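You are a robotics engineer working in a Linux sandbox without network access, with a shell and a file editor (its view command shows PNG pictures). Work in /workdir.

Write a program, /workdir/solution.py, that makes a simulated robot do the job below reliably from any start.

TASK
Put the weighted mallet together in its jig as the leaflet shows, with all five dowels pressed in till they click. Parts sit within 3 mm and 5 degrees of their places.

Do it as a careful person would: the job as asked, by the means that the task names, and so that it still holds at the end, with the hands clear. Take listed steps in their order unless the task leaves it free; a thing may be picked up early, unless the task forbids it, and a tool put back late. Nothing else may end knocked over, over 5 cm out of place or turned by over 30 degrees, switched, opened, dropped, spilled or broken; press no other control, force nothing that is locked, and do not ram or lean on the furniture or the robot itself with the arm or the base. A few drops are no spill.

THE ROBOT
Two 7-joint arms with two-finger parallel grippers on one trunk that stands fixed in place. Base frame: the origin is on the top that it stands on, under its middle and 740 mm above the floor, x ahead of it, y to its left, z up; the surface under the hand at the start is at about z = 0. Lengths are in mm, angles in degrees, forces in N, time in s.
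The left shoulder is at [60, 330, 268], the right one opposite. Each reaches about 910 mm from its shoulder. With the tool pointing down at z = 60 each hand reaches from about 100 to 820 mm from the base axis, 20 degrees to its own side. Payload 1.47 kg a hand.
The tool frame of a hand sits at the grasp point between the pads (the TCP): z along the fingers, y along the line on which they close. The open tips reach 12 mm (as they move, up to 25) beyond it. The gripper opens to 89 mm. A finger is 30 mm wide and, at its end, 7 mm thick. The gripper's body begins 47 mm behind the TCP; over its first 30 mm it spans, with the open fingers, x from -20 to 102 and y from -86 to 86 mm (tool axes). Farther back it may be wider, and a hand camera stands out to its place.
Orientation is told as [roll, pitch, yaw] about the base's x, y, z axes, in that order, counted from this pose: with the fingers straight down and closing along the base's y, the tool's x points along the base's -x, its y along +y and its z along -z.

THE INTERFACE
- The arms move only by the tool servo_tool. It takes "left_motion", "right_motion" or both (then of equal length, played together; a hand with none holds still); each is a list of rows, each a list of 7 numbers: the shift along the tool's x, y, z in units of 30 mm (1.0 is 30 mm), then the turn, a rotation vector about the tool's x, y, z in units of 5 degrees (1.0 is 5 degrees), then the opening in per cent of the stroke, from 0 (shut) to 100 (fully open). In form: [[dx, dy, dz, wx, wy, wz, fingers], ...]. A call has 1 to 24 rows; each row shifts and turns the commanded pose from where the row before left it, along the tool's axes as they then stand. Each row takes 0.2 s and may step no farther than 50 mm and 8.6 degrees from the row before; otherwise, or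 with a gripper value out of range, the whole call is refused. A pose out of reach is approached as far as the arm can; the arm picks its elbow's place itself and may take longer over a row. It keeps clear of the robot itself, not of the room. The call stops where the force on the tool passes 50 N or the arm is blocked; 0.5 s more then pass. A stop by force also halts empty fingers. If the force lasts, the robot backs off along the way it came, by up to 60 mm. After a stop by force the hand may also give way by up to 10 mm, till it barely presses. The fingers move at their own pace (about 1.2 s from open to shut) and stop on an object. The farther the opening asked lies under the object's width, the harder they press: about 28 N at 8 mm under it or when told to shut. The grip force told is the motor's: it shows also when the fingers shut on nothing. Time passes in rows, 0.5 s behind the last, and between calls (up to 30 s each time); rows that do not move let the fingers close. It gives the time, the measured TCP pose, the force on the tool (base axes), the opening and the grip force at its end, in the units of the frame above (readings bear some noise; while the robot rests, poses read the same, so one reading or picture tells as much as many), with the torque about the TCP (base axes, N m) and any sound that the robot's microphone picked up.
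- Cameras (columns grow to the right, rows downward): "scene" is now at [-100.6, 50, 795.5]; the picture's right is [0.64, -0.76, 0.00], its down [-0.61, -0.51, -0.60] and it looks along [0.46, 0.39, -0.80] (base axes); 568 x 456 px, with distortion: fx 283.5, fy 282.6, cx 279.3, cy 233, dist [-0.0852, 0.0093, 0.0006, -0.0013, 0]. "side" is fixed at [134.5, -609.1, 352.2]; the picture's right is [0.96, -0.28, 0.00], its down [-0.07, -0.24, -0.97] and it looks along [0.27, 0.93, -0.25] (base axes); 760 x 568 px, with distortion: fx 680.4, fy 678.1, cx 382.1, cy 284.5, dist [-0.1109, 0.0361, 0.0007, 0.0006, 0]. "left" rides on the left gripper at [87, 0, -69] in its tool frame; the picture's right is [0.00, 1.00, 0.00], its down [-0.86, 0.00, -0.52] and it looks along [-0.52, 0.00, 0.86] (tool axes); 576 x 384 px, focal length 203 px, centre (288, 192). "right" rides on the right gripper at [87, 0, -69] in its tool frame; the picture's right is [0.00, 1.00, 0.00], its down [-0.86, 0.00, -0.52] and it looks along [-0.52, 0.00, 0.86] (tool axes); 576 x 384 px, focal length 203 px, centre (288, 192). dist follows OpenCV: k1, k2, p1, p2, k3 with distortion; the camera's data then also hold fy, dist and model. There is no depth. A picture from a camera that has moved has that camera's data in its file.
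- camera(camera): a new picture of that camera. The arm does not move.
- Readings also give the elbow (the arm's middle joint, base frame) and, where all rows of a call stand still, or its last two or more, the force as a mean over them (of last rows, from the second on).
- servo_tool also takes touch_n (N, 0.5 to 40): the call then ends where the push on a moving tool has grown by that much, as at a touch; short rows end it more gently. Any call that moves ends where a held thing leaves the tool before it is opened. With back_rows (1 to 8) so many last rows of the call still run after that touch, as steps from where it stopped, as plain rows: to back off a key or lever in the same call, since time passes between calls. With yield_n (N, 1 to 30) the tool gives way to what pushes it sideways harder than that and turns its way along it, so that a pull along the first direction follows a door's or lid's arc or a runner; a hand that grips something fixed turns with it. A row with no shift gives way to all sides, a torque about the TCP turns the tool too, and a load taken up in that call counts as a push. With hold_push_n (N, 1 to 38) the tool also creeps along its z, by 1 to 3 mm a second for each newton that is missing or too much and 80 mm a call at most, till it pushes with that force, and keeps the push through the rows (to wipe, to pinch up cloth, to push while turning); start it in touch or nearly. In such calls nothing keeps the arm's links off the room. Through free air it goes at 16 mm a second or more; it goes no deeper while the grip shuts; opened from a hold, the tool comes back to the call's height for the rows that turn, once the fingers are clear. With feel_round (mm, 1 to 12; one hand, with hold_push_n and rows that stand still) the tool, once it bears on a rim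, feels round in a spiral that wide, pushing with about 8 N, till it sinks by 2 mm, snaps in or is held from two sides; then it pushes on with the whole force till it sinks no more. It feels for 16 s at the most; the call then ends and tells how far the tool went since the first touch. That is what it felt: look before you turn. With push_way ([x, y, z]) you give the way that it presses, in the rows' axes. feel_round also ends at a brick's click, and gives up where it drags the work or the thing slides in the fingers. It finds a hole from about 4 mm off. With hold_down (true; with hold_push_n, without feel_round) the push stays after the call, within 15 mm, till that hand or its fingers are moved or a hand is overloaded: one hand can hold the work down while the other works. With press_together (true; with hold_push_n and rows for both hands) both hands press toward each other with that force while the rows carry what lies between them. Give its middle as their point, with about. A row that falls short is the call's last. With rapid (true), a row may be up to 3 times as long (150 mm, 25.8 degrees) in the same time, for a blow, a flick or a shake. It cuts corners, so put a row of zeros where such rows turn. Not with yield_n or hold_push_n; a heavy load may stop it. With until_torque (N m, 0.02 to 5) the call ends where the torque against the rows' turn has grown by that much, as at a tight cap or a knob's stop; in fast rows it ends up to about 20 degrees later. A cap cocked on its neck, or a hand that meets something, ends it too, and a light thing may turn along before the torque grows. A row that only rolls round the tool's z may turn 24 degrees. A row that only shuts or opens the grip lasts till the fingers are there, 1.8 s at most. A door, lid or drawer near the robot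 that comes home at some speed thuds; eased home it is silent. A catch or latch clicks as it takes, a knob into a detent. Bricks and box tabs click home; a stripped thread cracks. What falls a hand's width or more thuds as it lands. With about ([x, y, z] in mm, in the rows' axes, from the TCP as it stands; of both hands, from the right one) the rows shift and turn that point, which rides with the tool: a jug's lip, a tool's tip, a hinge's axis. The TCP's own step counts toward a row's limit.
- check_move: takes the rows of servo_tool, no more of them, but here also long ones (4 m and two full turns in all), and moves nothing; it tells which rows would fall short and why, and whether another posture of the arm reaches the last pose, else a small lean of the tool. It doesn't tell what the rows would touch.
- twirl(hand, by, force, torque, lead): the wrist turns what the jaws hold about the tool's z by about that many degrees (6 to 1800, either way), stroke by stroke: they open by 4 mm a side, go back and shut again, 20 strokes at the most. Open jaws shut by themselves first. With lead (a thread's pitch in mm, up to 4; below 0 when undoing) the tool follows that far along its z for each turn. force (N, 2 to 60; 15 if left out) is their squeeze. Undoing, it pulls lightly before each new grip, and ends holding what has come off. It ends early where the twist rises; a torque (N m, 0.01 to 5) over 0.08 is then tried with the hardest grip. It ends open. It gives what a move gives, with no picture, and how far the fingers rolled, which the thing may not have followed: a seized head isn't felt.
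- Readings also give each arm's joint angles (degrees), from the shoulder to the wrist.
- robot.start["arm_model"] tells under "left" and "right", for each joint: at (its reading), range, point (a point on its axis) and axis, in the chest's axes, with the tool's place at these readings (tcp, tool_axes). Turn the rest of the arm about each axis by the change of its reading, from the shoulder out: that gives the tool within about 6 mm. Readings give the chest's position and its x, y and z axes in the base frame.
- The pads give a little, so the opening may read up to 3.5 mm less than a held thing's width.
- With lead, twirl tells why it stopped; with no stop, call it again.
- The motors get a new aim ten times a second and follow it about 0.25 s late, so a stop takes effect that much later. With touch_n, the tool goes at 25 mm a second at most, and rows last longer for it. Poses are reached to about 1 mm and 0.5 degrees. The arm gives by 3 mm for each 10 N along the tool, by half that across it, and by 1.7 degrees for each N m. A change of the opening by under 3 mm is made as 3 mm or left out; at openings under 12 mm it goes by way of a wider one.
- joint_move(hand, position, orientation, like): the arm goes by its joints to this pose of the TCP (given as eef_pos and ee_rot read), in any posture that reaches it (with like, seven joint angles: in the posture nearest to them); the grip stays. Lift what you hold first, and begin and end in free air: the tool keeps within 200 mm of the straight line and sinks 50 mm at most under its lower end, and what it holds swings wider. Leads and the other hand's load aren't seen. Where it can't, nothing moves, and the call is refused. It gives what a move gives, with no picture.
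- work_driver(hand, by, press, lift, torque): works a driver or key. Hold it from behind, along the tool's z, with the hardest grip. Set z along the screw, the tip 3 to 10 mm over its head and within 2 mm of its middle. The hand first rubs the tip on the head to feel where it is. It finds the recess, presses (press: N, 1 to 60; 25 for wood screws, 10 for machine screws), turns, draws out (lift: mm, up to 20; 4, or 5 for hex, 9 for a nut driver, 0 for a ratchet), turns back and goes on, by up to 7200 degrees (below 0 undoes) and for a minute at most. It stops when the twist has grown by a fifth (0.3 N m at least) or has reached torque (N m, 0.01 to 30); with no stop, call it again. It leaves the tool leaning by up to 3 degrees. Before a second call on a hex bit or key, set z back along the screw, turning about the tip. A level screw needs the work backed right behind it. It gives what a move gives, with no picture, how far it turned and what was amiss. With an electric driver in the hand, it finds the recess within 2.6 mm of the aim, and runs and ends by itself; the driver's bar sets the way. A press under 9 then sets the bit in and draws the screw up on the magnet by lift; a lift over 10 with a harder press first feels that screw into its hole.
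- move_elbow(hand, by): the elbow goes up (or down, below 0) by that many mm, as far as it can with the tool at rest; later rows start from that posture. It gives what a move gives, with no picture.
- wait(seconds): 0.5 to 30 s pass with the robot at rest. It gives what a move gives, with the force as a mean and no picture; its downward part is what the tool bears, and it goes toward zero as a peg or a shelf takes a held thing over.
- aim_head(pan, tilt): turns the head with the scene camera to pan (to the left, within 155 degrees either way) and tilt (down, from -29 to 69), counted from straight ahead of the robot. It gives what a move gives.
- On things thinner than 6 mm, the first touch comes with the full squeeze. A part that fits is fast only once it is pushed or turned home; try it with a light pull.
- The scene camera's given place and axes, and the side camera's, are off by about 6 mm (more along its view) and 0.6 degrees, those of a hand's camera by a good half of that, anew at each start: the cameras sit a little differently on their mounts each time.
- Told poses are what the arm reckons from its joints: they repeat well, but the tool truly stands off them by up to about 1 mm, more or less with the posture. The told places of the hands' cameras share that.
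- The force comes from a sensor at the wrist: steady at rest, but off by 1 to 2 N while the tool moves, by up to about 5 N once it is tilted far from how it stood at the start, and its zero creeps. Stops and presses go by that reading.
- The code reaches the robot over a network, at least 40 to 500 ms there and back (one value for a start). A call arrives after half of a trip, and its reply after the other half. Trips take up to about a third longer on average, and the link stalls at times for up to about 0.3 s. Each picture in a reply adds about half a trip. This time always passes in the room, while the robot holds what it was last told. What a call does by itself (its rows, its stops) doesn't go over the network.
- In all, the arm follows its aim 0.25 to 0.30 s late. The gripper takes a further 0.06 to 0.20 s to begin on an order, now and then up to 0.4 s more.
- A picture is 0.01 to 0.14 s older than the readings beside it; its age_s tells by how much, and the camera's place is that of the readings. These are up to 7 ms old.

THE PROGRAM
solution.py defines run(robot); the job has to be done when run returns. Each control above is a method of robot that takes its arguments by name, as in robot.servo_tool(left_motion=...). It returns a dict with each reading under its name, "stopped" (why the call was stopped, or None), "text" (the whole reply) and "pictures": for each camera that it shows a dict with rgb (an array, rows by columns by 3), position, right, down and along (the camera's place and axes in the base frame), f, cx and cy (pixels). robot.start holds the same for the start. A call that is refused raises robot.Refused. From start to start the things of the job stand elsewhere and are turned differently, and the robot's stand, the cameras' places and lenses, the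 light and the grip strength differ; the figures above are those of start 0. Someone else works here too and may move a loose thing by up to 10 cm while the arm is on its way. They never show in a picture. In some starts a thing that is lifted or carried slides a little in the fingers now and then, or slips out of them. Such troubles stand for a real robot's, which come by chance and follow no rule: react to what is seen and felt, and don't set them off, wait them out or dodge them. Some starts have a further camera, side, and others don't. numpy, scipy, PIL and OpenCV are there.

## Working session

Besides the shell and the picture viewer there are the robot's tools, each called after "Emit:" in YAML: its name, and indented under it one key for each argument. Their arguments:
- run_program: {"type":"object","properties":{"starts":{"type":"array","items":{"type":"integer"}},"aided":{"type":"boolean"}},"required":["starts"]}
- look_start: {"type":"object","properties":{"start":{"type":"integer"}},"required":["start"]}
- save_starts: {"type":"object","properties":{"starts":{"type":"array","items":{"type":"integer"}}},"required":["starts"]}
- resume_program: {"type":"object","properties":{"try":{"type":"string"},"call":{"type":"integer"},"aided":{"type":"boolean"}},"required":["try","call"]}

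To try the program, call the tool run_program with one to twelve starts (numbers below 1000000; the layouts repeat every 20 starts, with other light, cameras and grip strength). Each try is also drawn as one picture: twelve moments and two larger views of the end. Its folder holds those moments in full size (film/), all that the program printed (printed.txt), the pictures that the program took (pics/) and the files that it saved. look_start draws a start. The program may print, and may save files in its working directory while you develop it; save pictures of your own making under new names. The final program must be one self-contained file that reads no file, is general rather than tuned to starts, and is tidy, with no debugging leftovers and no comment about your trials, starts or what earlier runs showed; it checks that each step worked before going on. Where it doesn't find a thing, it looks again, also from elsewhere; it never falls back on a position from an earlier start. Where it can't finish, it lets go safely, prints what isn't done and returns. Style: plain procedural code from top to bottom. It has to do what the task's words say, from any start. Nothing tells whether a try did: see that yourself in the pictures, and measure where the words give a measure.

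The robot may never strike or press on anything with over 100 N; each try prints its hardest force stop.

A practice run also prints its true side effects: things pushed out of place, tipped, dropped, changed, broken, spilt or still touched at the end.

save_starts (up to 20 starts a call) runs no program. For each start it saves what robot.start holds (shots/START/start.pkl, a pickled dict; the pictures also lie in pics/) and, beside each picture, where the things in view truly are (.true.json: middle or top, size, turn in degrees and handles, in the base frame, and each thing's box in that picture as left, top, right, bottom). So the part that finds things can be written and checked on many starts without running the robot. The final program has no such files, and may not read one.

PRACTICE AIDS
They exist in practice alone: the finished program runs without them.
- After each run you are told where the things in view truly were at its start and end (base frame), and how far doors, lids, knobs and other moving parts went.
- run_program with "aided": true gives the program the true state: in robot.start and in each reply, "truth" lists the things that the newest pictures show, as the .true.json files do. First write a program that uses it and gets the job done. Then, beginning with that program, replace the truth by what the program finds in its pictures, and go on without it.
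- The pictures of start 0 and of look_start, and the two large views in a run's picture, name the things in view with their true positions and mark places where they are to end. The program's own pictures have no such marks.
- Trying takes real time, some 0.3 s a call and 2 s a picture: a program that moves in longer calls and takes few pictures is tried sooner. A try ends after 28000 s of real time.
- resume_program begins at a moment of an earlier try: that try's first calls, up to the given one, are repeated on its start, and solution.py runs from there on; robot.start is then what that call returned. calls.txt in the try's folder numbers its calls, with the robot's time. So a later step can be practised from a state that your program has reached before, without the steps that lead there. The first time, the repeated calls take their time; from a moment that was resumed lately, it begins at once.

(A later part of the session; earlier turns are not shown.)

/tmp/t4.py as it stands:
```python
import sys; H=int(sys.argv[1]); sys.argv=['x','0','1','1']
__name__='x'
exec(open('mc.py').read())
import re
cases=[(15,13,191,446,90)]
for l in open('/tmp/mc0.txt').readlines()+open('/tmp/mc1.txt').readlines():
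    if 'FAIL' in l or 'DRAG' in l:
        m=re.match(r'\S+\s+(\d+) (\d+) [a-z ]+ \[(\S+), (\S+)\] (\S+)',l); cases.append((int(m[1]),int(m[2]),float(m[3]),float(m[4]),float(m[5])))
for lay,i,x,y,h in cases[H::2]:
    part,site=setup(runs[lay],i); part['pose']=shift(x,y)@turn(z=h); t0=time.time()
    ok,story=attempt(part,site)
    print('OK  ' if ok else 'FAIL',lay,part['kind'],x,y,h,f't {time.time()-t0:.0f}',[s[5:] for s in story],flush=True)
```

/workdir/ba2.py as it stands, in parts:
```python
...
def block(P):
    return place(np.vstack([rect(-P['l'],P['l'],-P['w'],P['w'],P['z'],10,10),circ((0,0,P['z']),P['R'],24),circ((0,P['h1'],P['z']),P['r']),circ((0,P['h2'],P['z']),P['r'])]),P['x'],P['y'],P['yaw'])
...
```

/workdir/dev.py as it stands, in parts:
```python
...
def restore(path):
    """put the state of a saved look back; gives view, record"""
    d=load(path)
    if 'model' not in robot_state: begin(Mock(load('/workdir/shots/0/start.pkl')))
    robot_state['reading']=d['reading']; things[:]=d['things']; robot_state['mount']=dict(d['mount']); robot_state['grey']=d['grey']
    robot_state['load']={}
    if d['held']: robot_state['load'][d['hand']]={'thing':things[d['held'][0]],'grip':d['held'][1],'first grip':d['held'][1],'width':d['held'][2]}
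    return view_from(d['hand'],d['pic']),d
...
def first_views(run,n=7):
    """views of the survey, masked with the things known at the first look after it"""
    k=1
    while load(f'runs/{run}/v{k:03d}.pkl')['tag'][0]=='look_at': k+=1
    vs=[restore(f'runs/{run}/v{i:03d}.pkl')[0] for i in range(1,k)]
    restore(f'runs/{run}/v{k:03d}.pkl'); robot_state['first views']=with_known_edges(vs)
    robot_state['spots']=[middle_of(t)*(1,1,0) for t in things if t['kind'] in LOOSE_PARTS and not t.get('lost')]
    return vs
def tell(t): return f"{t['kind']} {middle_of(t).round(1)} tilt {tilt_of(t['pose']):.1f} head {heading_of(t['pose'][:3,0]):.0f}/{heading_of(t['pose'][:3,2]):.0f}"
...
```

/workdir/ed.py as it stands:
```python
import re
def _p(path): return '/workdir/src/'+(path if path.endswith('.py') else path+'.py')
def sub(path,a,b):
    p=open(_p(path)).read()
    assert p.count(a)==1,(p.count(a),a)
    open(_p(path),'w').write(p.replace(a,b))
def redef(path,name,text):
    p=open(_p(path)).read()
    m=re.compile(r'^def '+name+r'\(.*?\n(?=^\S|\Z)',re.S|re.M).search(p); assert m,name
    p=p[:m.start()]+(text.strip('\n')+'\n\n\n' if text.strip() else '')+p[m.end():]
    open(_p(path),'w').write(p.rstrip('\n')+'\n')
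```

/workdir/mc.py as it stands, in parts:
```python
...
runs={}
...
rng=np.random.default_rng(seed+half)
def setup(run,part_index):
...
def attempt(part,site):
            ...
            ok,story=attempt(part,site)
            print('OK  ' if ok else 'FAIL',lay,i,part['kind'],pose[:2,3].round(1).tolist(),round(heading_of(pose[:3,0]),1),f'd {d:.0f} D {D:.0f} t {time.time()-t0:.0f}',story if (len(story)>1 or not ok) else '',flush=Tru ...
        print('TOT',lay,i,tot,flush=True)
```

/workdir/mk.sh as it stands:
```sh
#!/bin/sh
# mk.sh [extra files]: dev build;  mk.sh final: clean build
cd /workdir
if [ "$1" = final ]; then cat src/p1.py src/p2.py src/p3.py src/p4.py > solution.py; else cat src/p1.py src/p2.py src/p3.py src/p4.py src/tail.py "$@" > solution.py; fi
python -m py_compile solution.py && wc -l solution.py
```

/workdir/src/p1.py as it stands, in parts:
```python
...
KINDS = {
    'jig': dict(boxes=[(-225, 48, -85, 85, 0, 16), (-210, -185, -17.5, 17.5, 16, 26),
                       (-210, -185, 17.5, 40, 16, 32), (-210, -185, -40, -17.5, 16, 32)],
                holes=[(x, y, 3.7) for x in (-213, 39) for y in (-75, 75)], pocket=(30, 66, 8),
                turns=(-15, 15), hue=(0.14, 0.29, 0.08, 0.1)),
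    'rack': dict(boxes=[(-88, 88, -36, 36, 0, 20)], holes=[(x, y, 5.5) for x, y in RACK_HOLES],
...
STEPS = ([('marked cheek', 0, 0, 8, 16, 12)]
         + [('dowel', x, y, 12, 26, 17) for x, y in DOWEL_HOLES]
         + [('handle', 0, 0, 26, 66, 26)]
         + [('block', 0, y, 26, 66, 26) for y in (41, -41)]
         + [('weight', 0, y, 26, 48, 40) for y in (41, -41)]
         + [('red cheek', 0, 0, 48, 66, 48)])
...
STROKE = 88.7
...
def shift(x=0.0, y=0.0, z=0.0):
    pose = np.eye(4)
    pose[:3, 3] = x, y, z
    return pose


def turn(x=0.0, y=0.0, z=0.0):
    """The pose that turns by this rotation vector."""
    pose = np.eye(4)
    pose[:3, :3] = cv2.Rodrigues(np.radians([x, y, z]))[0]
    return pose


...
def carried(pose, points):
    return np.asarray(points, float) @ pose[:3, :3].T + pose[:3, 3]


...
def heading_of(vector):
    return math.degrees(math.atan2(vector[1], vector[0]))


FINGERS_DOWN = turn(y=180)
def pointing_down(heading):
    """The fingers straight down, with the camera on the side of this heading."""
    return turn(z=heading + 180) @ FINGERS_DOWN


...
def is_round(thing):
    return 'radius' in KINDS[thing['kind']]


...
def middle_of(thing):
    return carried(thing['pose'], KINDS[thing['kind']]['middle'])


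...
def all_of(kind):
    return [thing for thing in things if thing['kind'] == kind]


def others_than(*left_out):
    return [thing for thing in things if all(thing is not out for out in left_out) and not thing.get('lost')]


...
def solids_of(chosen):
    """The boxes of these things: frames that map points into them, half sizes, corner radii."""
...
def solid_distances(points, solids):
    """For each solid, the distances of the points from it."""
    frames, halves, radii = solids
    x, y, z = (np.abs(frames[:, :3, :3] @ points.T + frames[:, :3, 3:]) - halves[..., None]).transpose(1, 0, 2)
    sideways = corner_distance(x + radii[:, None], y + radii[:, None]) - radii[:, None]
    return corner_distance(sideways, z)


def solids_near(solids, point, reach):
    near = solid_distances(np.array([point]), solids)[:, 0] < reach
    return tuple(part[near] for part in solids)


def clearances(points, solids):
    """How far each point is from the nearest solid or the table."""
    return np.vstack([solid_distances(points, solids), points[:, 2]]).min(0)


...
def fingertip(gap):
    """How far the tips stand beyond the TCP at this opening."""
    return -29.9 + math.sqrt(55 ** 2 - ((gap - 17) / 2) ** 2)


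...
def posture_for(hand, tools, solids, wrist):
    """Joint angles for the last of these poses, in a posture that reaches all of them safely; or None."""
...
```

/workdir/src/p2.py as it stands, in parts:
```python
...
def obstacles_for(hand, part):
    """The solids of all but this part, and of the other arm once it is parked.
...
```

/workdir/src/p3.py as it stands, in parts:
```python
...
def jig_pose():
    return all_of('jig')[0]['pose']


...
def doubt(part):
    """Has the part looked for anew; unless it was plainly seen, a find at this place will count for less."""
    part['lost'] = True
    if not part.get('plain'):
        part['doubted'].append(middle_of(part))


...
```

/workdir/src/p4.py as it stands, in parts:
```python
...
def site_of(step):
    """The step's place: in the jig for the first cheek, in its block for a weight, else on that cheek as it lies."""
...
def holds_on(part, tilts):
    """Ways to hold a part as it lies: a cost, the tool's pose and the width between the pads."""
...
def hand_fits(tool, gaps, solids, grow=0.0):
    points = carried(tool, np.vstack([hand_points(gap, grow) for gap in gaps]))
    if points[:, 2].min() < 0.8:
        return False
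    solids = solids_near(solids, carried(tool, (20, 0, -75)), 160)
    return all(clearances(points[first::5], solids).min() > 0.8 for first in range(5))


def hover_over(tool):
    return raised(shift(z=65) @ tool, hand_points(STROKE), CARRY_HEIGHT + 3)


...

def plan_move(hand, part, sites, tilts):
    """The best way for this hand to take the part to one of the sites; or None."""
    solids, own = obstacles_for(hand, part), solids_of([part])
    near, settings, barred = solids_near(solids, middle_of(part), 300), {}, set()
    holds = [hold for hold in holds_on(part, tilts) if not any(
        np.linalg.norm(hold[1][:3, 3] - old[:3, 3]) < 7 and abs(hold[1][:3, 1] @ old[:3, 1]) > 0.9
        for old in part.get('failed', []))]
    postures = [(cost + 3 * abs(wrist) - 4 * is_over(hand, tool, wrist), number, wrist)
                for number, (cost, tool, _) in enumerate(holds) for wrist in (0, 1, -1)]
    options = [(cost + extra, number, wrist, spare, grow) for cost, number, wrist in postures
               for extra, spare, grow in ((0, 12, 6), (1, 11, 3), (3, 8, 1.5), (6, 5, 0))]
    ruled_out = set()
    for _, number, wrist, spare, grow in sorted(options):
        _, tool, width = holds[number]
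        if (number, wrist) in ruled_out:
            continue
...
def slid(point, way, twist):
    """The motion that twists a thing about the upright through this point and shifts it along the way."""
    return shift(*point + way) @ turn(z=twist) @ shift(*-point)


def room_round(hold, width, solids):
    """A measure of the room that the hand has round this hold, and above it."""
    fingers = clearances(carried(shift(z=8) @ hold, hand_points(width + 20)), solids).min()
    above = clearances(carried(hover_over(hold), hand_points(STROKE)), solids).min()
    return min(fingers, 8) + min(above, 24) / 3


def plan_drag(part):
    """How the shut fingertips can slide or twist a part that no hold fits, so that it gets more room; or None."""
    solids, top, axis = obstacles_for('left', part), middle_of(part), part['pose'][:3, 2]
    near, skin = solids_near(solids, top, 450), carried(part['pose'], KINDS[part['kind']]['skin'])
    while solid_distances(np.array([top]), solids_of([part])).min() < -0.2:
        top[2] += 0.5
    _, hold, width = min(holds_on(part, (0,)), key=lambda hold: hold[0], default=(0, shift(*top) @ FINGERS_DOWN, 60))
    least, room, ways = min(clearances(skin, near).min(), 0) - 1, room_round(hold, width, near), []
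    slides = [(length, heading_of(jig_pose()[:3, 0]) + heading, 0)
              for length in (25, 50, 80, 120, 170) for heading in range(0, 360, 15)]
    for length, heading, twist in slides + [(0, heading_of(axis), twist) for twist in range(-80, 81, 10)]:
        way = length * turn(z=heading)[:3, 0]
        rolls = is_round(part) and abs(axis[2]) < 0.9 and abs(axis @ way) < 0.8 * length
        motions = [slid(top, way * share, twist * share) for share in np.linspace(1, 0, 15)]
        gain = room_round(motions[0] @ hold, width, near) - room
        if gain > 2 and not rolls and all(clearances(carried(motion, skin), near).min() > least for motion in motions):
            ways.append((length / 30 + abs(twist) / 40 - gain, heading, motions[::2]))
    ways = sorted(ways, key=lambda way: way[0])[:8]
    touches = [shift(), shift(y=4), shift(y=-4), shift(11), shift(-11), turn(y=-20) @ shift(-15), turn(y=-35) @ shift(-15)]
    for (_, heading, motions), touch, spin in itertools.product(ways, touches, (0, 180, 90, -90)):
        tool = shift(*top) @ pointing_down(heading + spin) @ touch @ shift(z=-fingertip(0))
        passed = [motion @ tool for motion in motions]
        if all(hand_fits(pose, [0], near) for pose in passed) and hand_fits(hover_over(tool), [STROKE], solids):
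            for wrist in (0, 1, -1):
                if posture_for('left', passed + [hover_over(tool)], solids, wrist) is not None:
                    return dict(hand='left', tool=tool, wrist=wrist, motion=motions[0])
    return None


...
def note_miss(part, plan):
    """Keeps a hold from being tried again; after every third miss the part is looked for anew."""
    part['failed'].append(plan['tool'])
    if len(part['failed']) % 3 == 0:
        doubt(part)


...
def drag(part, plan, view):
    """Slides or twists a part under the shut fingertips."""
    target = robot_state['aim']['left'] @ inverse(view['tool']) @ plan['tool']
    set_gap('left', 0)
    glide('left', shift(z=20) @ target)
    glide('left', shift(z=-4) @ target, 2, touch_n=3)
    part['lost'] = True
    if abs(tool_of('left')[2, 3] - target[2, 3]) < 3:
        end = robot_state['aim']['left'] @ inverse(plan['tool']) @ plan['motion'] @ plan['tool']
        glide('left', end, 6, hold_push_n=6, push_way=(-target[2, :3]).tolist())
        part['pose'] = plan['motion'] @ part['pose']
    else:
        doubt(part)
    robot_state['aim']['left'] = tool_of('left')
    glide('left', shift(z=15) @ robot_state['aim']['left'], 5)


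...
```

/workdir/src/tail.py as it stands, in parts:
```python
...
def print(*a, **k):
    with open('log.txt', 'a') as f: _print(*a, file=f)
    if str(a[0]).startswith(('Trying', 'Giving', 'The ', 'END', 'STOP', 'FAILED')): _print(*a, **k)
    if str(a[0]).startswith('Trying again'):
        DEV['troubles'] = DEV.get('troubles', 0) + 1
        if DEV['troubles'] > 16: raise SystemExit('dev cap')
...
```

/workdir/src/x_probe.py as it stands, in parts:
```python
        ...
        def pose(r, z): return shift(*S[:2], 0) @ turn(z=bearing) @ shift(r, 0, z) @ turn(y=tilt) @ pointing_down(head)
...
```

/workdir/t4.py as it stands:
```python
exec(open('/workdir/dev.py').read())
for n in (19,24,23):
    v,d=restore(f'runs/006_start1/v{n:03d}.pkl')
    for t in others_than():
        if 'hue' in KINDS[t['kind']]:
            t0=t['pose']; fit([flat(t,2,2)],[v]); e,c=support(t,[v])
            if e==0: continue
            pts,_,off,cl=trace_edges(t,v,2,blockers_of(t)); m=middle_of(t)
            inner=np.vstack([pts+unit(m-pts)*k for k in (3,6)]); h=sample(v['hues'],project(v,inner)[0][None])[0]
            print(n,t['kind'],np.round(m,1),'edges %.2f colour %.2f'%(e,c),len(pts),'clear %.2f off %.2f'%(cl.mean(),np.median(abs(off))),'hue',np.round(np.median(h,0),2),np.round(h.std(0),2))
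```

```bash
cd /workdir && grep -m12 "confirm\|seek found\|pick\|planning" runs/039_start2105/log.txt | cut -c1-150; grep -A14 "^STEP ('red" runs/039_start2113/log.txt | cut -c1-170 | head -24
cat > /tmp/t5.py <<'EOF'
import sys; sys.argv=['x','0','1','1']
__name__='x'
exec(open('mc.py').read())
for lay,i,x,y,h in [(5,13,135,416,37),(10,13,104.9,452.7,46.2)]:
    part,site=setup(runs[lay],i); part['pose']=shift(x,y)@turn(z=h)
    solids=obstacles_for('left',part); near=solids_near(solids,middle_of(part),450)
    print('==',lay,all_of('wall')[0]['pose'][1,3])
    for py in (0,-45,45):
      for lean in (0,20,35,50):
        res=[]
        for hd in range(0,360,15):
            top=carried(part['pose'],(0,py,18))
            tool=shift(*top)@pointing_down(hd)@turn(y=-lean)@shift(-15*(lean>0))@shift(z=-fingertip(0))
            if hand_fits(tool,[0],near):
                hv=hover_over(tool)
                res.append(f"{hd}:{'H' if hand_fits(hv,[STROKE],solids) else 'h'}"+''.join(str(k+1) for k in (0,1,-1) if posture_for('left',[tool,hv],solids,k) is not None))
        print(py,lean,' '.join(res))
EOF
python /tmp/t5.py
```

```text
  confirm True [0.82, 0.82, 0.78] marked cheek [212.2, 361.9, 9.0] yaw 35.8 tilt 0.0
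  pick left final head -54 tilt 10 w 58.0+12 tcp [0.0, 20.4, 29.4]
  confirm True [0.7, 0.09, 0.09] marked cheek [133.8, 416.8, 9.0] yaw 37.4 tilt 0.0
  seek found marked cheek [133.8, 416.8, 9.0] yaw 37.3 tilt 0.0
  seek found marked cheek [133.8, 416.8, 9.0] yaw 37.4 tilt 0.0
  seek found marked cheek [153.8, 392.2, 9.0] yaw 37.8 tilt 0.0
  confirm True [0.71, 0.32, 0.31] marked cheek [134.4, 416.1, 9.0] yaw 37.2 tilt 0.0
  seek found marked cheek [153.1, 391.6, 9.0] yaw 37.2 tilt 0.0
  confirm True [0.72, 0.36, 0.36] marked cheek [134.7, 415.9, 9.0] yaw 37.3 tilt 0.0
  seek found marked cheek [152.3, 392.8, 9.0] yaw 37.3 tilt 0.0
  confirm True [0.71, 0.33, 0.33] marked cheek [134.3, 416.1, 9.0] yaw 37.3 tilt 0.0
  seek found marked cheek [152.3, 393.1, 9.0] yaw 37.6 tilt 0.0
STEP ('red cheek', 0, 0) [854s] real 725
    jm left [462.0, 385.0, 97.0] like [32.0, 0.0, -40.0, 141.0, 0.0, 39.0, 9.0] got [10.0, 0.0, -18.0, 141.0, -0.0, 39.0, 9.0] 
    look 61 line_up_over [860s]
  confirm True [0.84, 0.84, 0.8] red cheek [462.8, 385.2, 9.0] yaw 107.2 tilt 0.0
  pick left final head 17 tilt 0 w 58.0+12 tcp [0.0, 0.0, 24.1]
    servo [462.8, 384.8, 36.8] aim [462.6, 385.5, 25.0] F [-0.4, -0.4, 1.6] gap 69.9  stopped in row 11 (left hand): the force on the tool changed by as muc
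Trying again, as the fingers did not get down to the red cheek.
    jm left [490.0, 165.0, 154.0] like [40.0, 0.0, -21.0, 131.0, 8.0, 43.0, 9.0] got [23.0, 0.0, -4.0, 131.0, 8.0, 43.0, 9.0] 
    jm left [463.0, 385.0, 97.0] like [32.0, 0.0, -40.0, 141.0, 0.0, 39.0, 9.0] got [8.0, 0.0, -16.0, 140.0, 0.0, 39.0, 9.0] 
    look 62 line_up_over [878s]
  confirm True [0.72, 0.27, 0.11] red cheek [455.8, 436.9, 9.0] yaw 109.3 tilt 0.0
  planning took 10
    jm left [407.0, -75.0, 209.0] like [47.0, -2.0, 7.0, 135.0, 96.0, 8.0, 42.0] got [38.0, -2.0, 16.0, 135.0, 96.0, 8.0, 42.0] 
    jm left [551.0, 225.0, 154.0] like [28.0, 8.0, -4.0, 126.0, 130.0, -14.0, 55.0] got [26.0, 8.0, -2.0, 127.0, 126.0, -13.0, 59.0] 
    jm left [459.0, 442.0, 111.0] like [19.0, 18.0, -25.0, 118.0, 164.0, -36.0, 68.0] got [17.0, 17.0, -22.0, 118.0, 163.0, -36.0, 69.0] 
== 5 489.7942193786971
0 0 15:h 315:h 330:h
0 20 0:h 315:h 330:h 345:h
0 35 0:h1 315:h2 330:h2 345:h1
0 50 0:h 315:h1 330:H1 345:h1
-45 0 0:H 15:H 30:H 45:H 60:H 105:h 120:h 285:h 300:h
-45 20 0:H 15:H 30:H 285:h 300:h 315:h2 330:H2 345:H
-45 35 0:H1 15:H1 285:h2 300:h2 315:H2 330:H1 345:H1
-45 50 0:H 15:H 315:H1 330:H10 345:H1
45 0 
45 20 
45 35 315:h
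45 50 315:h2 330:h12
== 10 536.8226008781432
0 0 0:h 15:h 30:H 150:h 165:h 180:h 195:h 210:H 300:H 315:h 330:h 345:h
0 20 0:h 15:h 165:h 180:h 315:h 330:h 345:h
0 35 0:h1 180:h 315:h2 330:h2 345:h
0 50 0:h1 180:h 315:h2 330:h12 345:H1
-45 0 15:H 30:H 45:H 60:H 75:H 90:H 120:h 135:h 150:h 165:h 270:H 300:h 315:h 330:h 345:h
-45 20 0:H 15:H 30:H 45:H 135:h 150:h 300:h 315:h2 330:h2 345:h
-45 35 0:H1 15:H1 300:h2 315:h2 330:h2 345:H1
-45 50 0:H1 15:H1 330:H1 345:H1
45 0 
45 20 225:h 315:h
45 35 195:h0 210:h 315:h 330:h2 345:h
45 50 195:h 210:h 315:h 330:h2 345:h1
```

```bash
cd /workdir && cat > /tmp/e4.py <<'EOF'
from ed import *
sub('p4', '''def plan_move(hand, part, sites, tilts):''', '''def has_failed(part, tool):
    """Whether the hand has already been tried on the part in about this pose."""
    return any(np.linalg.norm(tool[:3, 3] - old[:3, 3]) < 7 and abs(tool[:3, 1] @ old[:3, 1]) > 0.9
               for old in part.get('failed', []))


def plan_move(hand, part, sites, tilts):''')
sub('p4', '''    holds = [hold for hold in holds_on(part, tilts) if not any(
        np.linalg.norm(hold[1][:3, 3] - old[:3, 3]) < 7 and abs(hold[1][:3, 1] @ old[:3, 1]) > 0.9
        for old in part.get('failed', []))]
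''', '''    holds = [hold for hold in holds_on(part, tilts) if not has_failed(part, hold[1])]
''')
redef('p4', 'plan_drag', '''def tops_of(part):
    """Points on top of a part: over its middle, and near the ends of a long one."""
    spec, tops = KINDS[part['kind']], []
    size = np.ptp(spec['corners'], axis=0)
    for share in (0, -0.35, 0.35) if size.max() > 100 else (0,):
        tops.append(carried(part['pose'], spec['middle'] + share * size * (size == size.max())))
        while solid_distances(np.array(tops[-1:]), solids_of([part])).min() < -0.2:
            tops[-1][2] += 0.5
    return tops


def ways_out(part, solids):
    """The slides and twists that give a part most room: a heading, the stages of the motion, and where to touch it."""
    tops, axis, skin = tops_of(part), part['pose'][:3, 2], carried(part['pose'], KINDS[part['kind']]['skin'])
    _, hold, width = min(holds_on(part, (0,)), key=lambda hold: hold[0], default=(0, shift(*tops[0]) @ FINGERS_DOWN, 60))
    least, room, ways = min(clearances(skin, solids).min(), 0) - 1, room_round(hold, width, solids), []
    slides = [(length, heading_of(jig_pose()[:3, 0]) + heading, 0)
              for length in (25, 50, 80, 120, 170) for heading in range(0, 360, 15)]
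    for length, heading, twist in slides + [(0, heading_of(axis), twist) for twist in range(-80, 81, 10)]:
        way = length * turn(z=heading)[:3, 0]
        rolls = is_round(part) and abs(axis[2]) < 0.9 and abs(axis @ way) < 0.8 * length
        motions = [slid(tops[0], way * share, twist * share) for share in np.linspace(0, 1, 15)]
        gain = room_round(motions[-1] @ hold, width, solids) - room
        if gain > 2 and not rolls and all(clearances(carried(motion, skin), solids).min() > least for motion in motions):
            ways.append((length / 30 + abs(twist) / 40 - gain, heading, motions[::2], tops[:1] if twist else tops))
    return [(heading, motions, top) for _, heading, motions, tops in sorted(ways, key=lambda way: way[0])[:8] for top in tops]


def plan_drag(part):
    """How the shut fingertips can slide or twist a part that no hold fits, so that it gets more room; or None."""
    solids = obstacles_for('left', part)
    near = solids_near(solids, middle_of(part), 450)
    touches = [shift(), shift(y=4), shift(y=-4), shift(11), shift(-11)] + [turn(y=-lean) @ shift(-15) for lean in (20, 35, 50)]
    for (heading, motions, top), touch, spin in itertools.product(ways_out(part, near), touches, (0, 180, 90, -90, 30, -30)):
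        tool = shift(*top) @ pointing_down(heading + spin) @ touch @ shift(z=-fingertip(0))
        passed, hover = [motion @ tool for motion in motions], hover_over(tool)
        if not has_failed(part, tool) and all(hand_fits(pose, [0], near) for pose in passed) and hand_fits(hover, [STROKE], solids):
            for wrist in (0, 1, -1):
                if posture_for('left', [hover] + passed, solids, wrist) is not None:
                    return dict(hand='left', tool=tool, wrist=wrist, motion=motions[-1])
    return None
''')
sub('p4', '''        part['pose'] = plan['motion'] @ part['pose']
    else:
        doubt(part)
''', '''        part.update(pose=plan['motion'] @ part['pose'], failed=[], refused=[])
    else:
        note_miss(part, plan)
''')
EOF
PYTHONPATH=. python /tmp/e4.py
sed -i 's/cases=\[(15,13,191,446,90)\]/cases=[(15,13,191,446,90),(5,13,135,416,37)]/' /tmp/t4.py
(python /tmp/t4.py 0 > /tmp/o0.txt & python /tmp/t4.py 1 > /tmp/o1.txt; wait); cat /tmp/o?.txt | cut -c1-200; awk 'length>128' src/p4.py
```

```text
OK   15 marked cheek 191 446 90 t 11 ['wrist 1 at [191. 452.  46.] head -90 tilt 20 DRAG [  0. -80.   0.] twist 0', 'wrist 0 at [235. 366.  29.] head -0 tilt 10 w 58.0+12 to final release 4 stance 0']
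OK   0 marked cheek 153.0 574.7 112.0 t 6 ['wrist 1 at [151. 580.  46.] head -75 tilt 20 DRAG [-13. -48.   0.] twist 0', 'wrist 0 at [141. 527.  29.] head 22 tilt 10 w 58.0+12 to final release 4 stanc
OK   2 red cheek 380.0 669.8 63.2 t 5 ['wrist 0 at [380. 670.  42.] head -90 tilt 0 DRAG [-0. -0.  0.] twist -60', 'wrist 0 at [380. 670.  24.] head -87 tilt 0 w 58.0+12 to final release 0 stance 0']
OK   10 marked cheek 119.7 431.0 46.2 t 7 ['wrist 0 at [121. 431.  47.] head -0 tilt 35 DRAG [80. -0.  0.] twist 0', 'wrist 1 at [200. 430.  29.] head -44 tilt 10 w 58.0+12 to final release 4 stance 0
OK   10 red cheek 364.0 487.7 82.1 t 6 ['wrist 0 at [364. 493.  46.] head -90 tilt 20 DRAG [-40. -69.   0.] twist 0', 'wrist 0 at [324. 419.  24.] head -8 tilt 0 w 58.0+12 to final release 0 stance 0'
OK   10 red cheek 383.0 453.6 82.1 t 8 ['wrist 0 at [383. 454.  42.] head -90 tilt 0 DRAG [ 0. -0.  0.] twist -60', 'wrist 0 at [383. 454.  24.] head -68 tilt 0 w 58.0+12 to final release 0 stance 0']
OK   10 red cheek 372.5 472.0 82.1 t 6 ['wrist 0 at [370. 461.  42.] head -105 tilt 0 DRAG [-13. -48.   0.] twist 0', 'wrist 0 at [359. 424.  24.] head -8 tilt 0 w 58.0+12 to final release 0 stance 0'
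OK   16 marked cheek 175.5 460.2 73.0 t 11 ['wrist 1 at [174. 466.  46.] head -75 tilt 20 DRAG [ 13. -48.   0.] twist 0', 'wrist 0 at [231. 399.  29.] head -17 tilt 10 w 58.0+12 to final release 4 sta
OK   16 marked cheek 249.5 479.7 73.0 t 9 ['wrist 1 at [249. 485.  46.] head -90 tilt 20 DRAG [  0. -50.   0.] twist 0', 'wrist 0 at [250. 430.  27.] head -17 tilt 0 w 58.0+12 to final release 4 stanc
OK   13 marked cheek 183.9 411.1 7.9 t 19 ['wrist 0 at [185. 410.  47.] head -30 tilt 35 DRAG [-0. -0.  0.] twist -10', 'wrist 1 at [181. 416.  46.] head -60 tilt 20 DRAG [ 40. -69.   0.] twist 0', 'w
OK   15 marked cheek 270.8 446.4 89.4 t 9 ['wrist 1 at [271. 452.  46.] head -90 tilt 20 DRAG [-40. -70.   0.] twist 0', 'wrist 0 at [232. 377.  29.] head -1 tilt 10 w 58.0+12 to final release 4 stanc
OK   15 marked cheek 279.8 438.7 89.4 t 5 ['wrist 1 at [283. 444.  46.] head -120 tilt 20 DRAG [-40. -70.   0.] twist 0', 'wrist 0 at [241. 369.  29.] head -1 tilt 10 w 58.0+12 to final release 4 stan
OK   5 marked cheek 135 416 37 t 11 ['wrist 0 at [164. 379.  47.] head -15 tilt 35 DRAG [ 77. -21.   0.] twist 0', 'wrist 1 at [213. 395.  29.] head -53 tilt 10 w 58.0+12 to final release 4 stance 0']
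OK   0 red cheek 529.8 548.1 96.4 t 6 ['wrist 0 at [530. 548.  42.] head -120 tilt 0 DRAG [-12. -22.   0.] twist 0', 'wrist 0 at [517. 526.  24.] head 6 tilt 0 w 58.0+12 to final release 0 stance 0']
OK   6 handle 150.7 427.0 90.0 t 5 ['wrist 0 at [152. 332.  51.] head -30 tilt 35 DRAG [40. 69.  0.] twist 0', 'wrist 1 at [191. 408.  32.] head -90 tilt 0 w 32.0+12 to final release 0 stance 0']
OK   10 marked cheek 104.9 452.7 46.2 t 7 ['wrist 0 at [139. 421.  47.] head -0 tilt 35 DRAG [104. -60.   0.] twist 0', 'wrist 1 at [209. 392.  29.] head -44 tilt 10 w 58.0+12 to final release 4 stanc
OK   10 red cheek 360.6 486.4 82.1 t 5 ['wrist 0 at [363. 491.  46.] head -120 tilt 20 DRAG [-40. -69.   0.] twist 0', 'wrist 0 at [320. 417.  24.] head -8 tilt 0 w 58.0+12 to final release 0 stance 0
OK   10 red cheek 433.0 488.3 82.1 t 6 ['wrist 0 at [433. 494.  46.] head -90 tilt 20 DRAG [-40. -69.   0.] twist 0', 'wrist 0 at [393. 419.  24.] head -8 tilt 0 w 58.0+12 to final release 0 stance 0'
OK   10 handle 491.6 354.5 -6.1 t 5 ['wrist 0 at [398. 365.  46.] head -135 tilt 0 DRAG [-18. -18.   0.] twist 0', 'wrist 0 at [386. 346.  32.] head -6 tilt 0 w 32.0+12 to final release 0 stance 0']
OK   16 marked cheek 198.2 481.8 73.0 t 8 ['wrist 1 at [198. 488.  46.] head -90 tilt 20 DRAG [  0. -80.   0.] twist 0', 'wrist 0 at [240. 389.  29.] head -17 tilt 10 w 58.0+12 to final release 4 stan
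OK   16 marked cheek 215.9 466.3 73.0 t 10 ['wrist 1 at [216. 472.  46.] head -90 tilt 20 DRAG [-25. -43.   0.] twist 0', 'wrist 0 at [233. 410.  29.] head -17 tilt 10 w 58.0+12 to final release 4 sta
OK   13 red cheek 375.9 425.8 107.2 t 9 ['wrist 0 at [373. 415.  42.] head -105 tilt 0 DRAG [-13. -48.   0.] twist 0', 'wrist 0 at [363. 378.  24.] head 17 tilt 0 w 58.0+12 to final release 0 stance 0
OK   15 marked cheek 178.0 426.5 89.4 t 10 ['wrist 1 at [176. 432.  46.] head -75 tilt 20 DRAG [ 13. -48.   0.] twist 0', 'wrist 0 at [235. 378.  29.] head -1 tilt 10 w 58.0+12 to final release 4 stan
        frame[:2, 3] = min((block['pose'][:2, 3] for block in all_of('block')), key=lambda xy: np.linalg.norm(xy - frame[:2, 3]))
        if not has_failed(part, tool) and all(hand_fits(pose, [0], near) for pose in passed) and hand_fits(hover, [STROKE], solids):
```

```bash
cd /workdir && cat > /tmp/e5.py <<'EOF'
from ed import *
sub('p4', '''        if not has_failed(part, tool) and all(hand_fits(pose, [0], near) for pose in passed) and hand_fits(hover, [STROKE], solids):
            for wrist in (0, 1, -1):
                if posture_for('left', [hover] + passed, solids, wrist) is not None:
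''', '''        if (not has_failed(part, tool) and all(hand_fits(pose, [0], near) for pose in passed)
                and hand_fits(hover, [STROKE], solids)):
            for wrist in (0, 1, -1):
                if posture_for('left', [tool, hover, *passed], solids, wrist) is not None:
''')
sub('p4', '''        frame[:2, 3] = min((block['pose'][:2, 3] for block in all_of('block')), key=lambda xy: np.linalg.norm(xy - frame[:2, 3]))
''', '''        blocks = [block['pose'][:2, 3] for block in all_of('block')]
        frame[:2, 3] = min(blocks, key=lambda xy: np.linalg.norm(xy - frame[:2, 3]))
''')
EOF
PYTHONPATH=. python /tmp/e5.py
grep -B4 -m2 "no way" runs/032_start731/log.txt | cut -c1-150
cat > mc2.py <<'EOF'
import sys; A=sys.argv[:]; __name__='x'
exec(open('mc.py').read())
kinds=A[4].split(',')
for lay in sorted(runs)[half::2]:
    first_views(runs[lay])
    idx=[i for i,t in enumerate(things) if t['kind'].replace(' ','_') in kinds]
    for i in idx:
        part,site=setup(runs[lay],i); p0=part['pose'].copy()
        sol=solids_of(others_than(part)); big=solids_of(all_of('wall')+all_of('column')+all_of('leaflet')+all_of('trunk'))
        tot=0
        for _ in range(N):
            a=rng.uniform(0,360); L=rng.uniform(50,100)
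            part.update(pose=shift(*L*turn(z=a)[:3,0])@p0,failed=[],refused=[],doubted=[],lost=False)
            skin=carried(part['pose'],KINDS[part['kind']]['skin'])
            d=solid_distances(skin,sol).min(); D=solid_distances(skin,big).min()
            if d<1: continue
            tot+=1
            if D>35 and d>6: continue
            pose=part['pose'].copy(); t0=time.time()
            ok,story=attempt(part,site)
            print('OK  ' if ok else 'FAIL',lay,i,part['kind'],pose[:2,3].round(1).tolist(),round(heading_of(pose[:3,0]),1),f'd {d:.0f} D {D:.0f} t {time.time()-t0:.0f}',story if (len(story)>1 or not ok) else '',flush=True)
        print('TOT',lay,i,tot,flush=True)
EOF
(timeout 3000 python mc2.py 0 50 200 marked_cheek > /tmp/md0.txt 2>&1 &) ; (timeout 3000 python mc2.py 1 50 200 marked_cheek > /tmp/md1.txt 2>&1 &) ; sleep 20; for i in $(seq 110); do pgrep -f mc2.py >/dev/null || break; sleep 5; done; cat /tmp/md?.txt | cut -c1-4 | sort | uniq -c; grep -h TOT /tmp/md?.txt | awk '{s+=$4} END {print s}'; grep -h FAIL /tmp/md?.txt | cut -c1-260; grep -c DRAG /tmp/md?.txt
```

```text
    look 80 look_at [789s]
    look 81 look_at [792s]
  anyhow 24 0.62 (3 views) weight [369.7, 247.8, 10.0] yaw 137.1 tilt 90.0
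  seek found weight [369.7, 247.8, 10.0] yaw 137.1 tilt 90.0
Trying again, as there is no way to take hold of the weight.
--
    look 96 look_at [902s]
    look 97 look_at [905s]
  anyhow 24 0.38 (3 views) weight [369.7, 247.7, 10.0] yaw 137.3 tilt 90.0
  seek found weight [369.7, 247.7, 10.0] yaw 137.3 tilt 90.0
Trying again, as there is no way to take hold of the weight.
      1 FAIL
    278 OK  
     20 TOT 
578
FAIL 18 13 marked cheek [80.5, 188.7] 167.7 d 8 D 8 t 36 ['left wrist -1 at [ 75. 189.  46.] head -0 tilt 20 DRAG [1. 3. 0.] twist -30']
/tmp/md0.txt:24
/tmp/md1.txt:27
```

```bash
cd /workdir && (timeout 3000 python mc2.py 0 40 300 red_cheek,handle,block,weight > /tmp/me0.txt 2>&1 &) ; (timeout 3000 python mc2.py 1 40 300 red_cheek,handle,block,weight > /tmp/me1.txt 2>&1 &) ; sleep 20; while pgrep -f mc2.py >/dev/null; do sleep 5; done; cat /tmp/me?.txt | cut -c1-4 | sort | uniq -c; grep -h TOT /tmp/me?.txt | awk '{s+=$4} END {print s}'; grep -h FAIL /tmp/me?.txt | cut -c1-260; grep -h DRAG /tmp/me?.txt | awk '{print $4}' | sort | uniq -c
```

```text
Still running in the background as job /tmp/bash_jobs.1000/dee7522e2528 (pid 12995).
```

```bash
cd /workdir && cat /tmp/me?.txt | cut -c1-4 | sort | uniq -c; tail -qn1 /tmp/me?.txt | cut -c1-100; grep -h FAIL /tmp/me?.txt | cut -c1-260
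```

```text
    662 OK  
    114 TOT 
TOT 18 19 40
OK   19 14 red cheek [522.6, 516.3] 63.9 d 17 D 17 t 13 ['left wrist 0 at [523. 516.  42.] head -90 
```

```bash
cd /workdir && while pgrep -f "python mc2" >/dev/null; do sleep 5; done; cat /tmp/me?.txt | cut -c1-4 | sort | uniq -c; grep -h TOT /tmp/me?.txt | awk '{s+=$4} END {print s}'; grep -h FAIL /tmp/me?.txt | cut -c1-260; grep -h DRAG /tmp/me?.txt | awk '{print $4}' | sort | uniq -c
cat > /tmp/t6.py <<'EOF'
import sys; sys.argv=['x','0','1','1']
__name__='x'
exec(open('mc.py').read())
first_views('032_start731'); restore('runs/032_start731/v081.pkl')
part=[t for t in all_of('weight') if t.get('lost')][0]
part['pose']=shift(369.7,247.8,10)@turn(z=137.1)@turn(y=90)@shift(z=-10.5)
part.update(failed=[],refused=[],doubted=[],lost=False); print(tell(part))
site=site_of([s for s in STEPS if s[0]=='weight'][1])
print(attempt(part,site))
part,site=setup(runs[18],13); part['pose']=shift(80.5,188.7)@turn(z=167.7)
print(attempt(part,site)); print(tell(part))
near=solids_near(obstacles_for('left',part),middle_of(part),450)
print([(round(h),(m[-1]@part['pose'])[:2,3].round()) for h,m,t in ways_out(part,near)])
EOF
python /tmp/t6.py
```

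```text
    690 OK  
    120 TOT 
3249
      9 handle
     31 red
weight [369.7 247.8  10. ] tilt 90.0 head 137/137
(True, ['left wrist 0 at [370. 248.  44.] head 137 tilt 0 DRAG [0. 0. 0.] twist -50', 'left wrist 0 at [369. 241.  33.] head 87 tilt 45 w 20+11 to [355. 296.  16.] release 13 stance 0'])
(False, ['left wrist -1 at [ 75. 189.  46.] head -0 tilt 20 DRAG [1. 3. 0.] twist -30'])
marked cheek [ 80.5 188.7   9. ] tilt 0.0 head 138/0
[]
```

```bash
cd /workdir && grep -A8 "^STEP ('marked" runs/039_start2105/log.txt | cut -c1-140; n=$(grep -A8 "^STEP ('marked" runs/039_start2105/log.txt | grep line_up_over | sed -n 2p | awk '{print $2}'); echo $n; python mkres.py 039_start2105 $n && ./mk.sh src/x_res.py
```

```text
STEP ('marked cheek', 0, 0) [66s] real 184
    jm left [496.0, 271.0, 285.0] like [-10.0, -33.0, 18.0, 155.0, 107.0, 21.0, 71.0] got [-9.0, -33.0, 17.0, 154.0, 107.0, 21.0, 71.0] 
    jm left [392.0, 369.0, 154.0] like [-10.0, -23.0, 17.0, 154.0, 155.0, -14.0, 107.0] got [-10.0, -23.0, 17.0, 155.0, 153.0, -14.0, 111.0]
    jm left [201.0, 379.0, 99.0] like [-1.0, -15.0, 0.0, 159.0, 168.0, -42.0, 134.0] got [-1.0, -15.0, 0.0, 159.0, 168.0, -42.0, 134.0] 
    look 8 line_up_over [98s]
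  confirm True [0.82, 0.82, 0.78] marked cheek [212.2, 361.9, 9.0] yaw 35.8 tilt 0.0
  pick left final head -54 tilt 10 w 58.0+12 tcp [0.0, 20.4, 29.4]
Trying again, as the fingers did not get down to the marked cheek.
    jm left [243.0, 379.0, 170.0] like [9.0, -13.0, 21.0, 154.0, 150.0, -58.0, 141.0] got [8.0, -14.0, 22.0, 154.0, 150.0, -58.0, 141.0] 
Traceback (most recent call last):
  File "/workdir/mkres.py", line 4, in <module>
    run,n=sys.argv[1],int(sys.argv[2])
                          ~~~~~~~~^^^
IndexError: list index out of range
```

```bash
cd /workdir && python mkres.py 039_start2105 9 && ./mk.sh src/x_res.py
```

```text
resume at call 44
1886 solution.py
```

Emit:
resume_program:
  try: "039_start2105"
  call: 44

```text
start 2105: the program ran to its end; ended at 1503 s after 759 calls; force stops 0; side effects: none; picture: runs/040_start2105/film.png
truly, at the start (base frame, mm): marked cheek middle [213.0, 362.0, 9.0], turned -54.0 degrees; mallet handle middle [329.0, 242.0, 11.0], turned -93.0 degrees; red cheek middle [449.0, 376.0, 9.0], turned -90.0 degrees; core block middle [98.0, -188.0, 11.0], turned 160.0 degrees; brass weight middle [461.0, -37.0, 11.0], turned 1.0 degrees; core block middle [538.0, -184.0, 11.0], turned -159.0 degrees; brass weight middle [437.0, -109.0, 11.0], turned -121.0 degrees; dowel middle [258.0, -38.0, 31.0], turned -90.0 degrees; dowel middle [294.0, -82.0, 31.0], turned -90.0 degrees; dowel middle [330.0, -38.0, 31.0], turned -90.0 degrees; dowel middle [366.0, -82.0, 31.0], turned -90.0 degrees; dowel middle [402.0, -38.0, 31.0], turned -90.0 degrees; leaflet middle [601.0, 84.0, 133.0], turned -93.0 degrees; vice screw middle [326.0, -301.0, 18.0], turned -89.0 degrees; vice screw middle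 [326.0, -371.0, 18.0], turned -91.0 degrees; vice screw middle [326.0, -436.0, 18.0], turned -88.0 degrees
truly, at the end (base frame, mm): marked cheek middle [415.0, 100.0, 17.0], turned 90.0 degrees; mallet handle middle [320.0, 101.0, 37.0], turned -90.0 degrees; red cheek middle [415.0, 101.0, 57.0], turned 90.0 degrees; core block middle [415.0, 142.0, 37.0], turned 91.0 degrees; brass weight middle [415.0, 59.0, 37.0], turned -42.0 degrees; core block middle [415.0, 59.0, 37.0], turned -90.0 degrees; brass weight middle [415.0, 142.0, 37.0], turned -98.0 degrees; dowel middle [395.0, 141.0, 39.0], turned -90.0 degrees; dowel middle [396.0, 59.0, 39.0], turned -90.0 degrees; dowel middle [415.0, 100.0, 39.0], turned -89.0 degrees; dowel middle [434.0, 141.0, 38.0], turned -82.0 degrees; dowel middle [435.0, 59.0, 39.0], turned -82.0 degrees; leaflet middle [601.0, 84.0, 133.0], turned -93.0 degrees; vice screw middle [326.0, -436.0, 18.0], turned -88.0 degrees; vice screw middle [326.0, -371.0, 18.0], turned -91.0 degrees; vice screw middle [326.0, -301.0, 18.0], turned -89.0 degrees
The rest: ['marked cheek', 'dowel', 'dowel', 'dowel', 'dowel', 'dowel', 'handle', 'block', 'block', 'weight', 'weight', 'red cheek']
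Trying again, as the weight is not to be seen in its place.
Trying again, as the weight is not to be seen in its place.
Trying again, as the weight is not to be seen in its place.
Trying again, as the weight is not to be seen in its place.
Trying again, as the weight is not to be seen in its place.
Trying again, as the weight is not to be seen in its place.
The mallet is put together.
END [1502s] real 1018 looks 115
```

```bash
cd /workdir && sed -n '2,30p' runs/040_start2105/log.txt | grep -v "look\|anyhow" | cut -c1-170; echo ...; sed -n "/^STEP ('weight/,\$p" runs/040_start2105/log.txt | grep -v "look_at\|jm " | head -48 | cut -c1-170
```

```text
STEP ('marked cheek', 0, 0) [118s] real 43
    jm left [200.0, 378.0, 99.0] like [-1.0, -15.0, 0.0, 159.0, 168.0, -42.0, 135.0] got [-1.0, -15.0, -0.0, 159.0, 168.0, -42.0, 134.0] 
  confirm True [0.76, 0.32, 0.1] marked cheek [133.7, 416.5, 9.0] yaw 37.3 tilt 0.0
  planning took 12
    jm left [392.0, 388.0, 171.0] like [-13.0, -24.0, 26.0, 156.0, 138.0, -18.0, 110.0] got [-12.0, -24.0, 25.0, 156.0, 137.0, -19.0, 110.0] 
    jm left [485.0, 234.0, 240.0] like [-26.0, -33.0, 53.0, 153.0, 108.0, 6.0, 85.0] got [-25.0, -32.0, 51.0, 153.0, 108.0, 5.0, 84.0] 
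    REFUSED joint_move was refused: it found no way there; nothing moved [-13.0, -33.0, 24.0, 161.0, 48.0, 42.0, 36.0] -> [-4.0, -35.0, 0.0, 169.0, -11.0, 80.0, -14.0] [1
  planning took 12
  confirm True [0.78, 0.78, 0.74] marked cheek [134.7, 416.1, 9.0] yaw 37.3 tilt 0.0
  pick DRAG way [116.0, -31.0, 0.0] twist 0 head -15 marked cheek [134.7, 416.1, 9.0] yaw 37.3 tilt 0.0
    servo [171.0, 376.7, 45.0] aim [170.9, 377.3, 40.8] F [0.6, -0.1, 0.4] gap 0.0  stopped in row 12 (left hand): the force on the tool changed by as muc
  seek marked cheek [250.5, 384.7, 9.0] yaw 37.3 tilt 0.0 [181s]
  seek found marked cheek [250.0, 385.4, 9.0] yaw 37.3 tilt 0.0
  confirm True [0.88, 0.88, 0.84] marked cheek [250.1, 385.7, 9.0] yaw 37.3 tilt 0.0
  pick left final head -53 tilt 0 w 58.0+12 tcp [0.0, -42.9, 27.1]
  grip 0.84 d [-0.7, 0.0, 0.0] rot [0.1, -0.0, 0.0] reg [0.1, 0.3, -0.1] marked cheek [415.3, 99.7, 90.7] yaw 179.7 tilt 0.1
...
STEP ('weight', 0, 41) [937s] real 697
    look 52 line_up_over [943s]
  confirm True [1.06, 1.06, 1.02] weight [436.5, -109.8, 10.5] yaw -0.2 tilt 0.0
  pick left final head -15 tilt 0 w 20+12 tcp [0.0, 0.0, 34.1]
    look 53 aim_at [960s]
  grip 0.73 d [0.0, 0.0, 0.1] rot [-0.0, 0.3, 0.0] reg [1.2, 0.1, -0.2] weight [417.6, 140.6, 92.2] yaw 14.9 tilt 0.5
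    look 54 aim_at [964s]
  grip 0.66 d [0.2, 0.0, -0.3] rot [-0.0, 0.1, -0.0] reg [1.4, -0.2, -0.3] weight [415.5, 141.5, 65.4] yaw 15.4 tilt 0.2
  lowered True height 14.7 (release 14, entry 22)
    look 55 inspect [979s]
  inspect 2.6 [0.79, 0.81, 0.81, 0.23, 0.07, 0.13, 0.1] off [-0.5, 0.3, 2.6] weight [415.0, 141.8, 39.1] yaw 0.1 tilt 0.0
    servo [415.4, 141.7, 72.4] aim [415.0, 141.9, 65.4] F [-0.1, 0.4, 0.2] gap 0.0  stopped in row 19 (left hand): the force on the tool changed by as muc
  pushed to 10 N: tcp z 72.4 clicks 5
  pressed 10: felt 1.0
    look 56 inspect [1003s]
  inspect -0.1 [0.52, 0.3, 0.31, 0.06, 0.04, 0.09, 0.07] off [-0.1, 0.3, -0.1] weight [415.5, 141.8, 36.4] yaw 0.1 tilt 0.1
STEP ('weight', 0, -41) [1003s] real 757
    look 57 line_up_over [1008s]
  confirm True [1.02, 1.02, 1.0] weight [461.8, -37.6, 10.5] yaw -0.2 tilt 0.0
  pick left final head 45 tilt 0 w 20+12 tcp [0.0, 0.0, 34.1]
    look 58 aim_at [1023s]
  grip 0.71 d [-0.3, 0.1, 0.5] rot [-0.0, 0.4, 0.0] reg [0.8, -0.1, -0.6] weight [416.4, 57.8, 91.2] yaw -44.6 tilt 0.2
    look 59 aim_at [1027s]
  grip 0.65 d [0.2, 0.0, -0.2] rot [0.0, 0.2, -0.0] reg [1.0, -0.1, -0.4] weight [416.3, 59.0, 65.9] yaw -45.1 tilt 0.4
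    look 60 aim_at [1031s]
  grip 0.63 d [0.0, -0.0, -0.1] rot [-0.0, -0.0, 0.0] reg [0.8, -0.1, -0.5] weight [415.3, 58.9, 65.7] yaw -45.1 tilt 0.4
    look 61 aim_at [1035s]
  grip 0.61 d [0.0, 0.0, -0.0] rot [-0.0, -0.0, 0.0] reg [0.7, -0.3, -0.4] weight [415.6, 57.9, 65.5] yaw -44.6 tilt 0.4
  lowered True height 14.0 (release 14, entry 22)
    look 62 inspect [1048s]
  inspect 5.3 [0.81, 0.83, 0.84, 0.28, 0.13, 0.19, 0.08] off [0.7, 0.1, 5.3] weight [416.6, 58.6, 41.8] yaw 0.1 tilt 0.0
    servo [416.6, 58.7, 80.4] aim [416.6, 58.6, 65.4] F [-0.1, 0.5, -0.3] gap 0.0  stopped in row 15 (left hand): the force on the tool changed by as muc
  pushed to 10 N: tcp z 72.6 clicks 5
  pressed 10: felt 1.2
    look 63 inspect [1078s]
Trying again, as the weight is not to be seen in its place.
  seek weight [416.0, 58.8, 36.6] yaw 0.1 tilt 0.1 [1078s]
  anyhow 150 0.86 (3 views) weight [415.9, 59.4, 37.9] yaw 0.1 tilt 0.0
  anyhow 24 0.95 (3 views) weight [415.6, 59.9, 38.8] yaw 0.1 tilt 0.1
  seek found weight [415.6, 59.9, 38.8] yaw 0.1 tilt 0.1
    look 70 inspect [1114s]
  inspect 2.8 [0.9, 0.92, 0.92, 0.89, 0.15, 0.31, 0.29] off [-0.4, 0.7, 2.8] weight [415.5, 59.3, 39.3] yaw 0.1 tilt 0.1
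    servo [415.3, 59.2, 72.5] aim [415.5, 59.3, 65.4] F [-0.5, 0.5, 0.3] gap 0.0  stopped in row 19 (left hand): the force on the tool changed by as muc
  pushed to 10 N: tcp z 72.5 clicks 5
  pressed 10: felt 1.1
    look 71 inspect [1141s]
Trying again, as the weight is not to be seen in its place.
  seek weight [416.0, 58.8, 36.6] yaw 0.1 tilt 0.1 [1141s]
```

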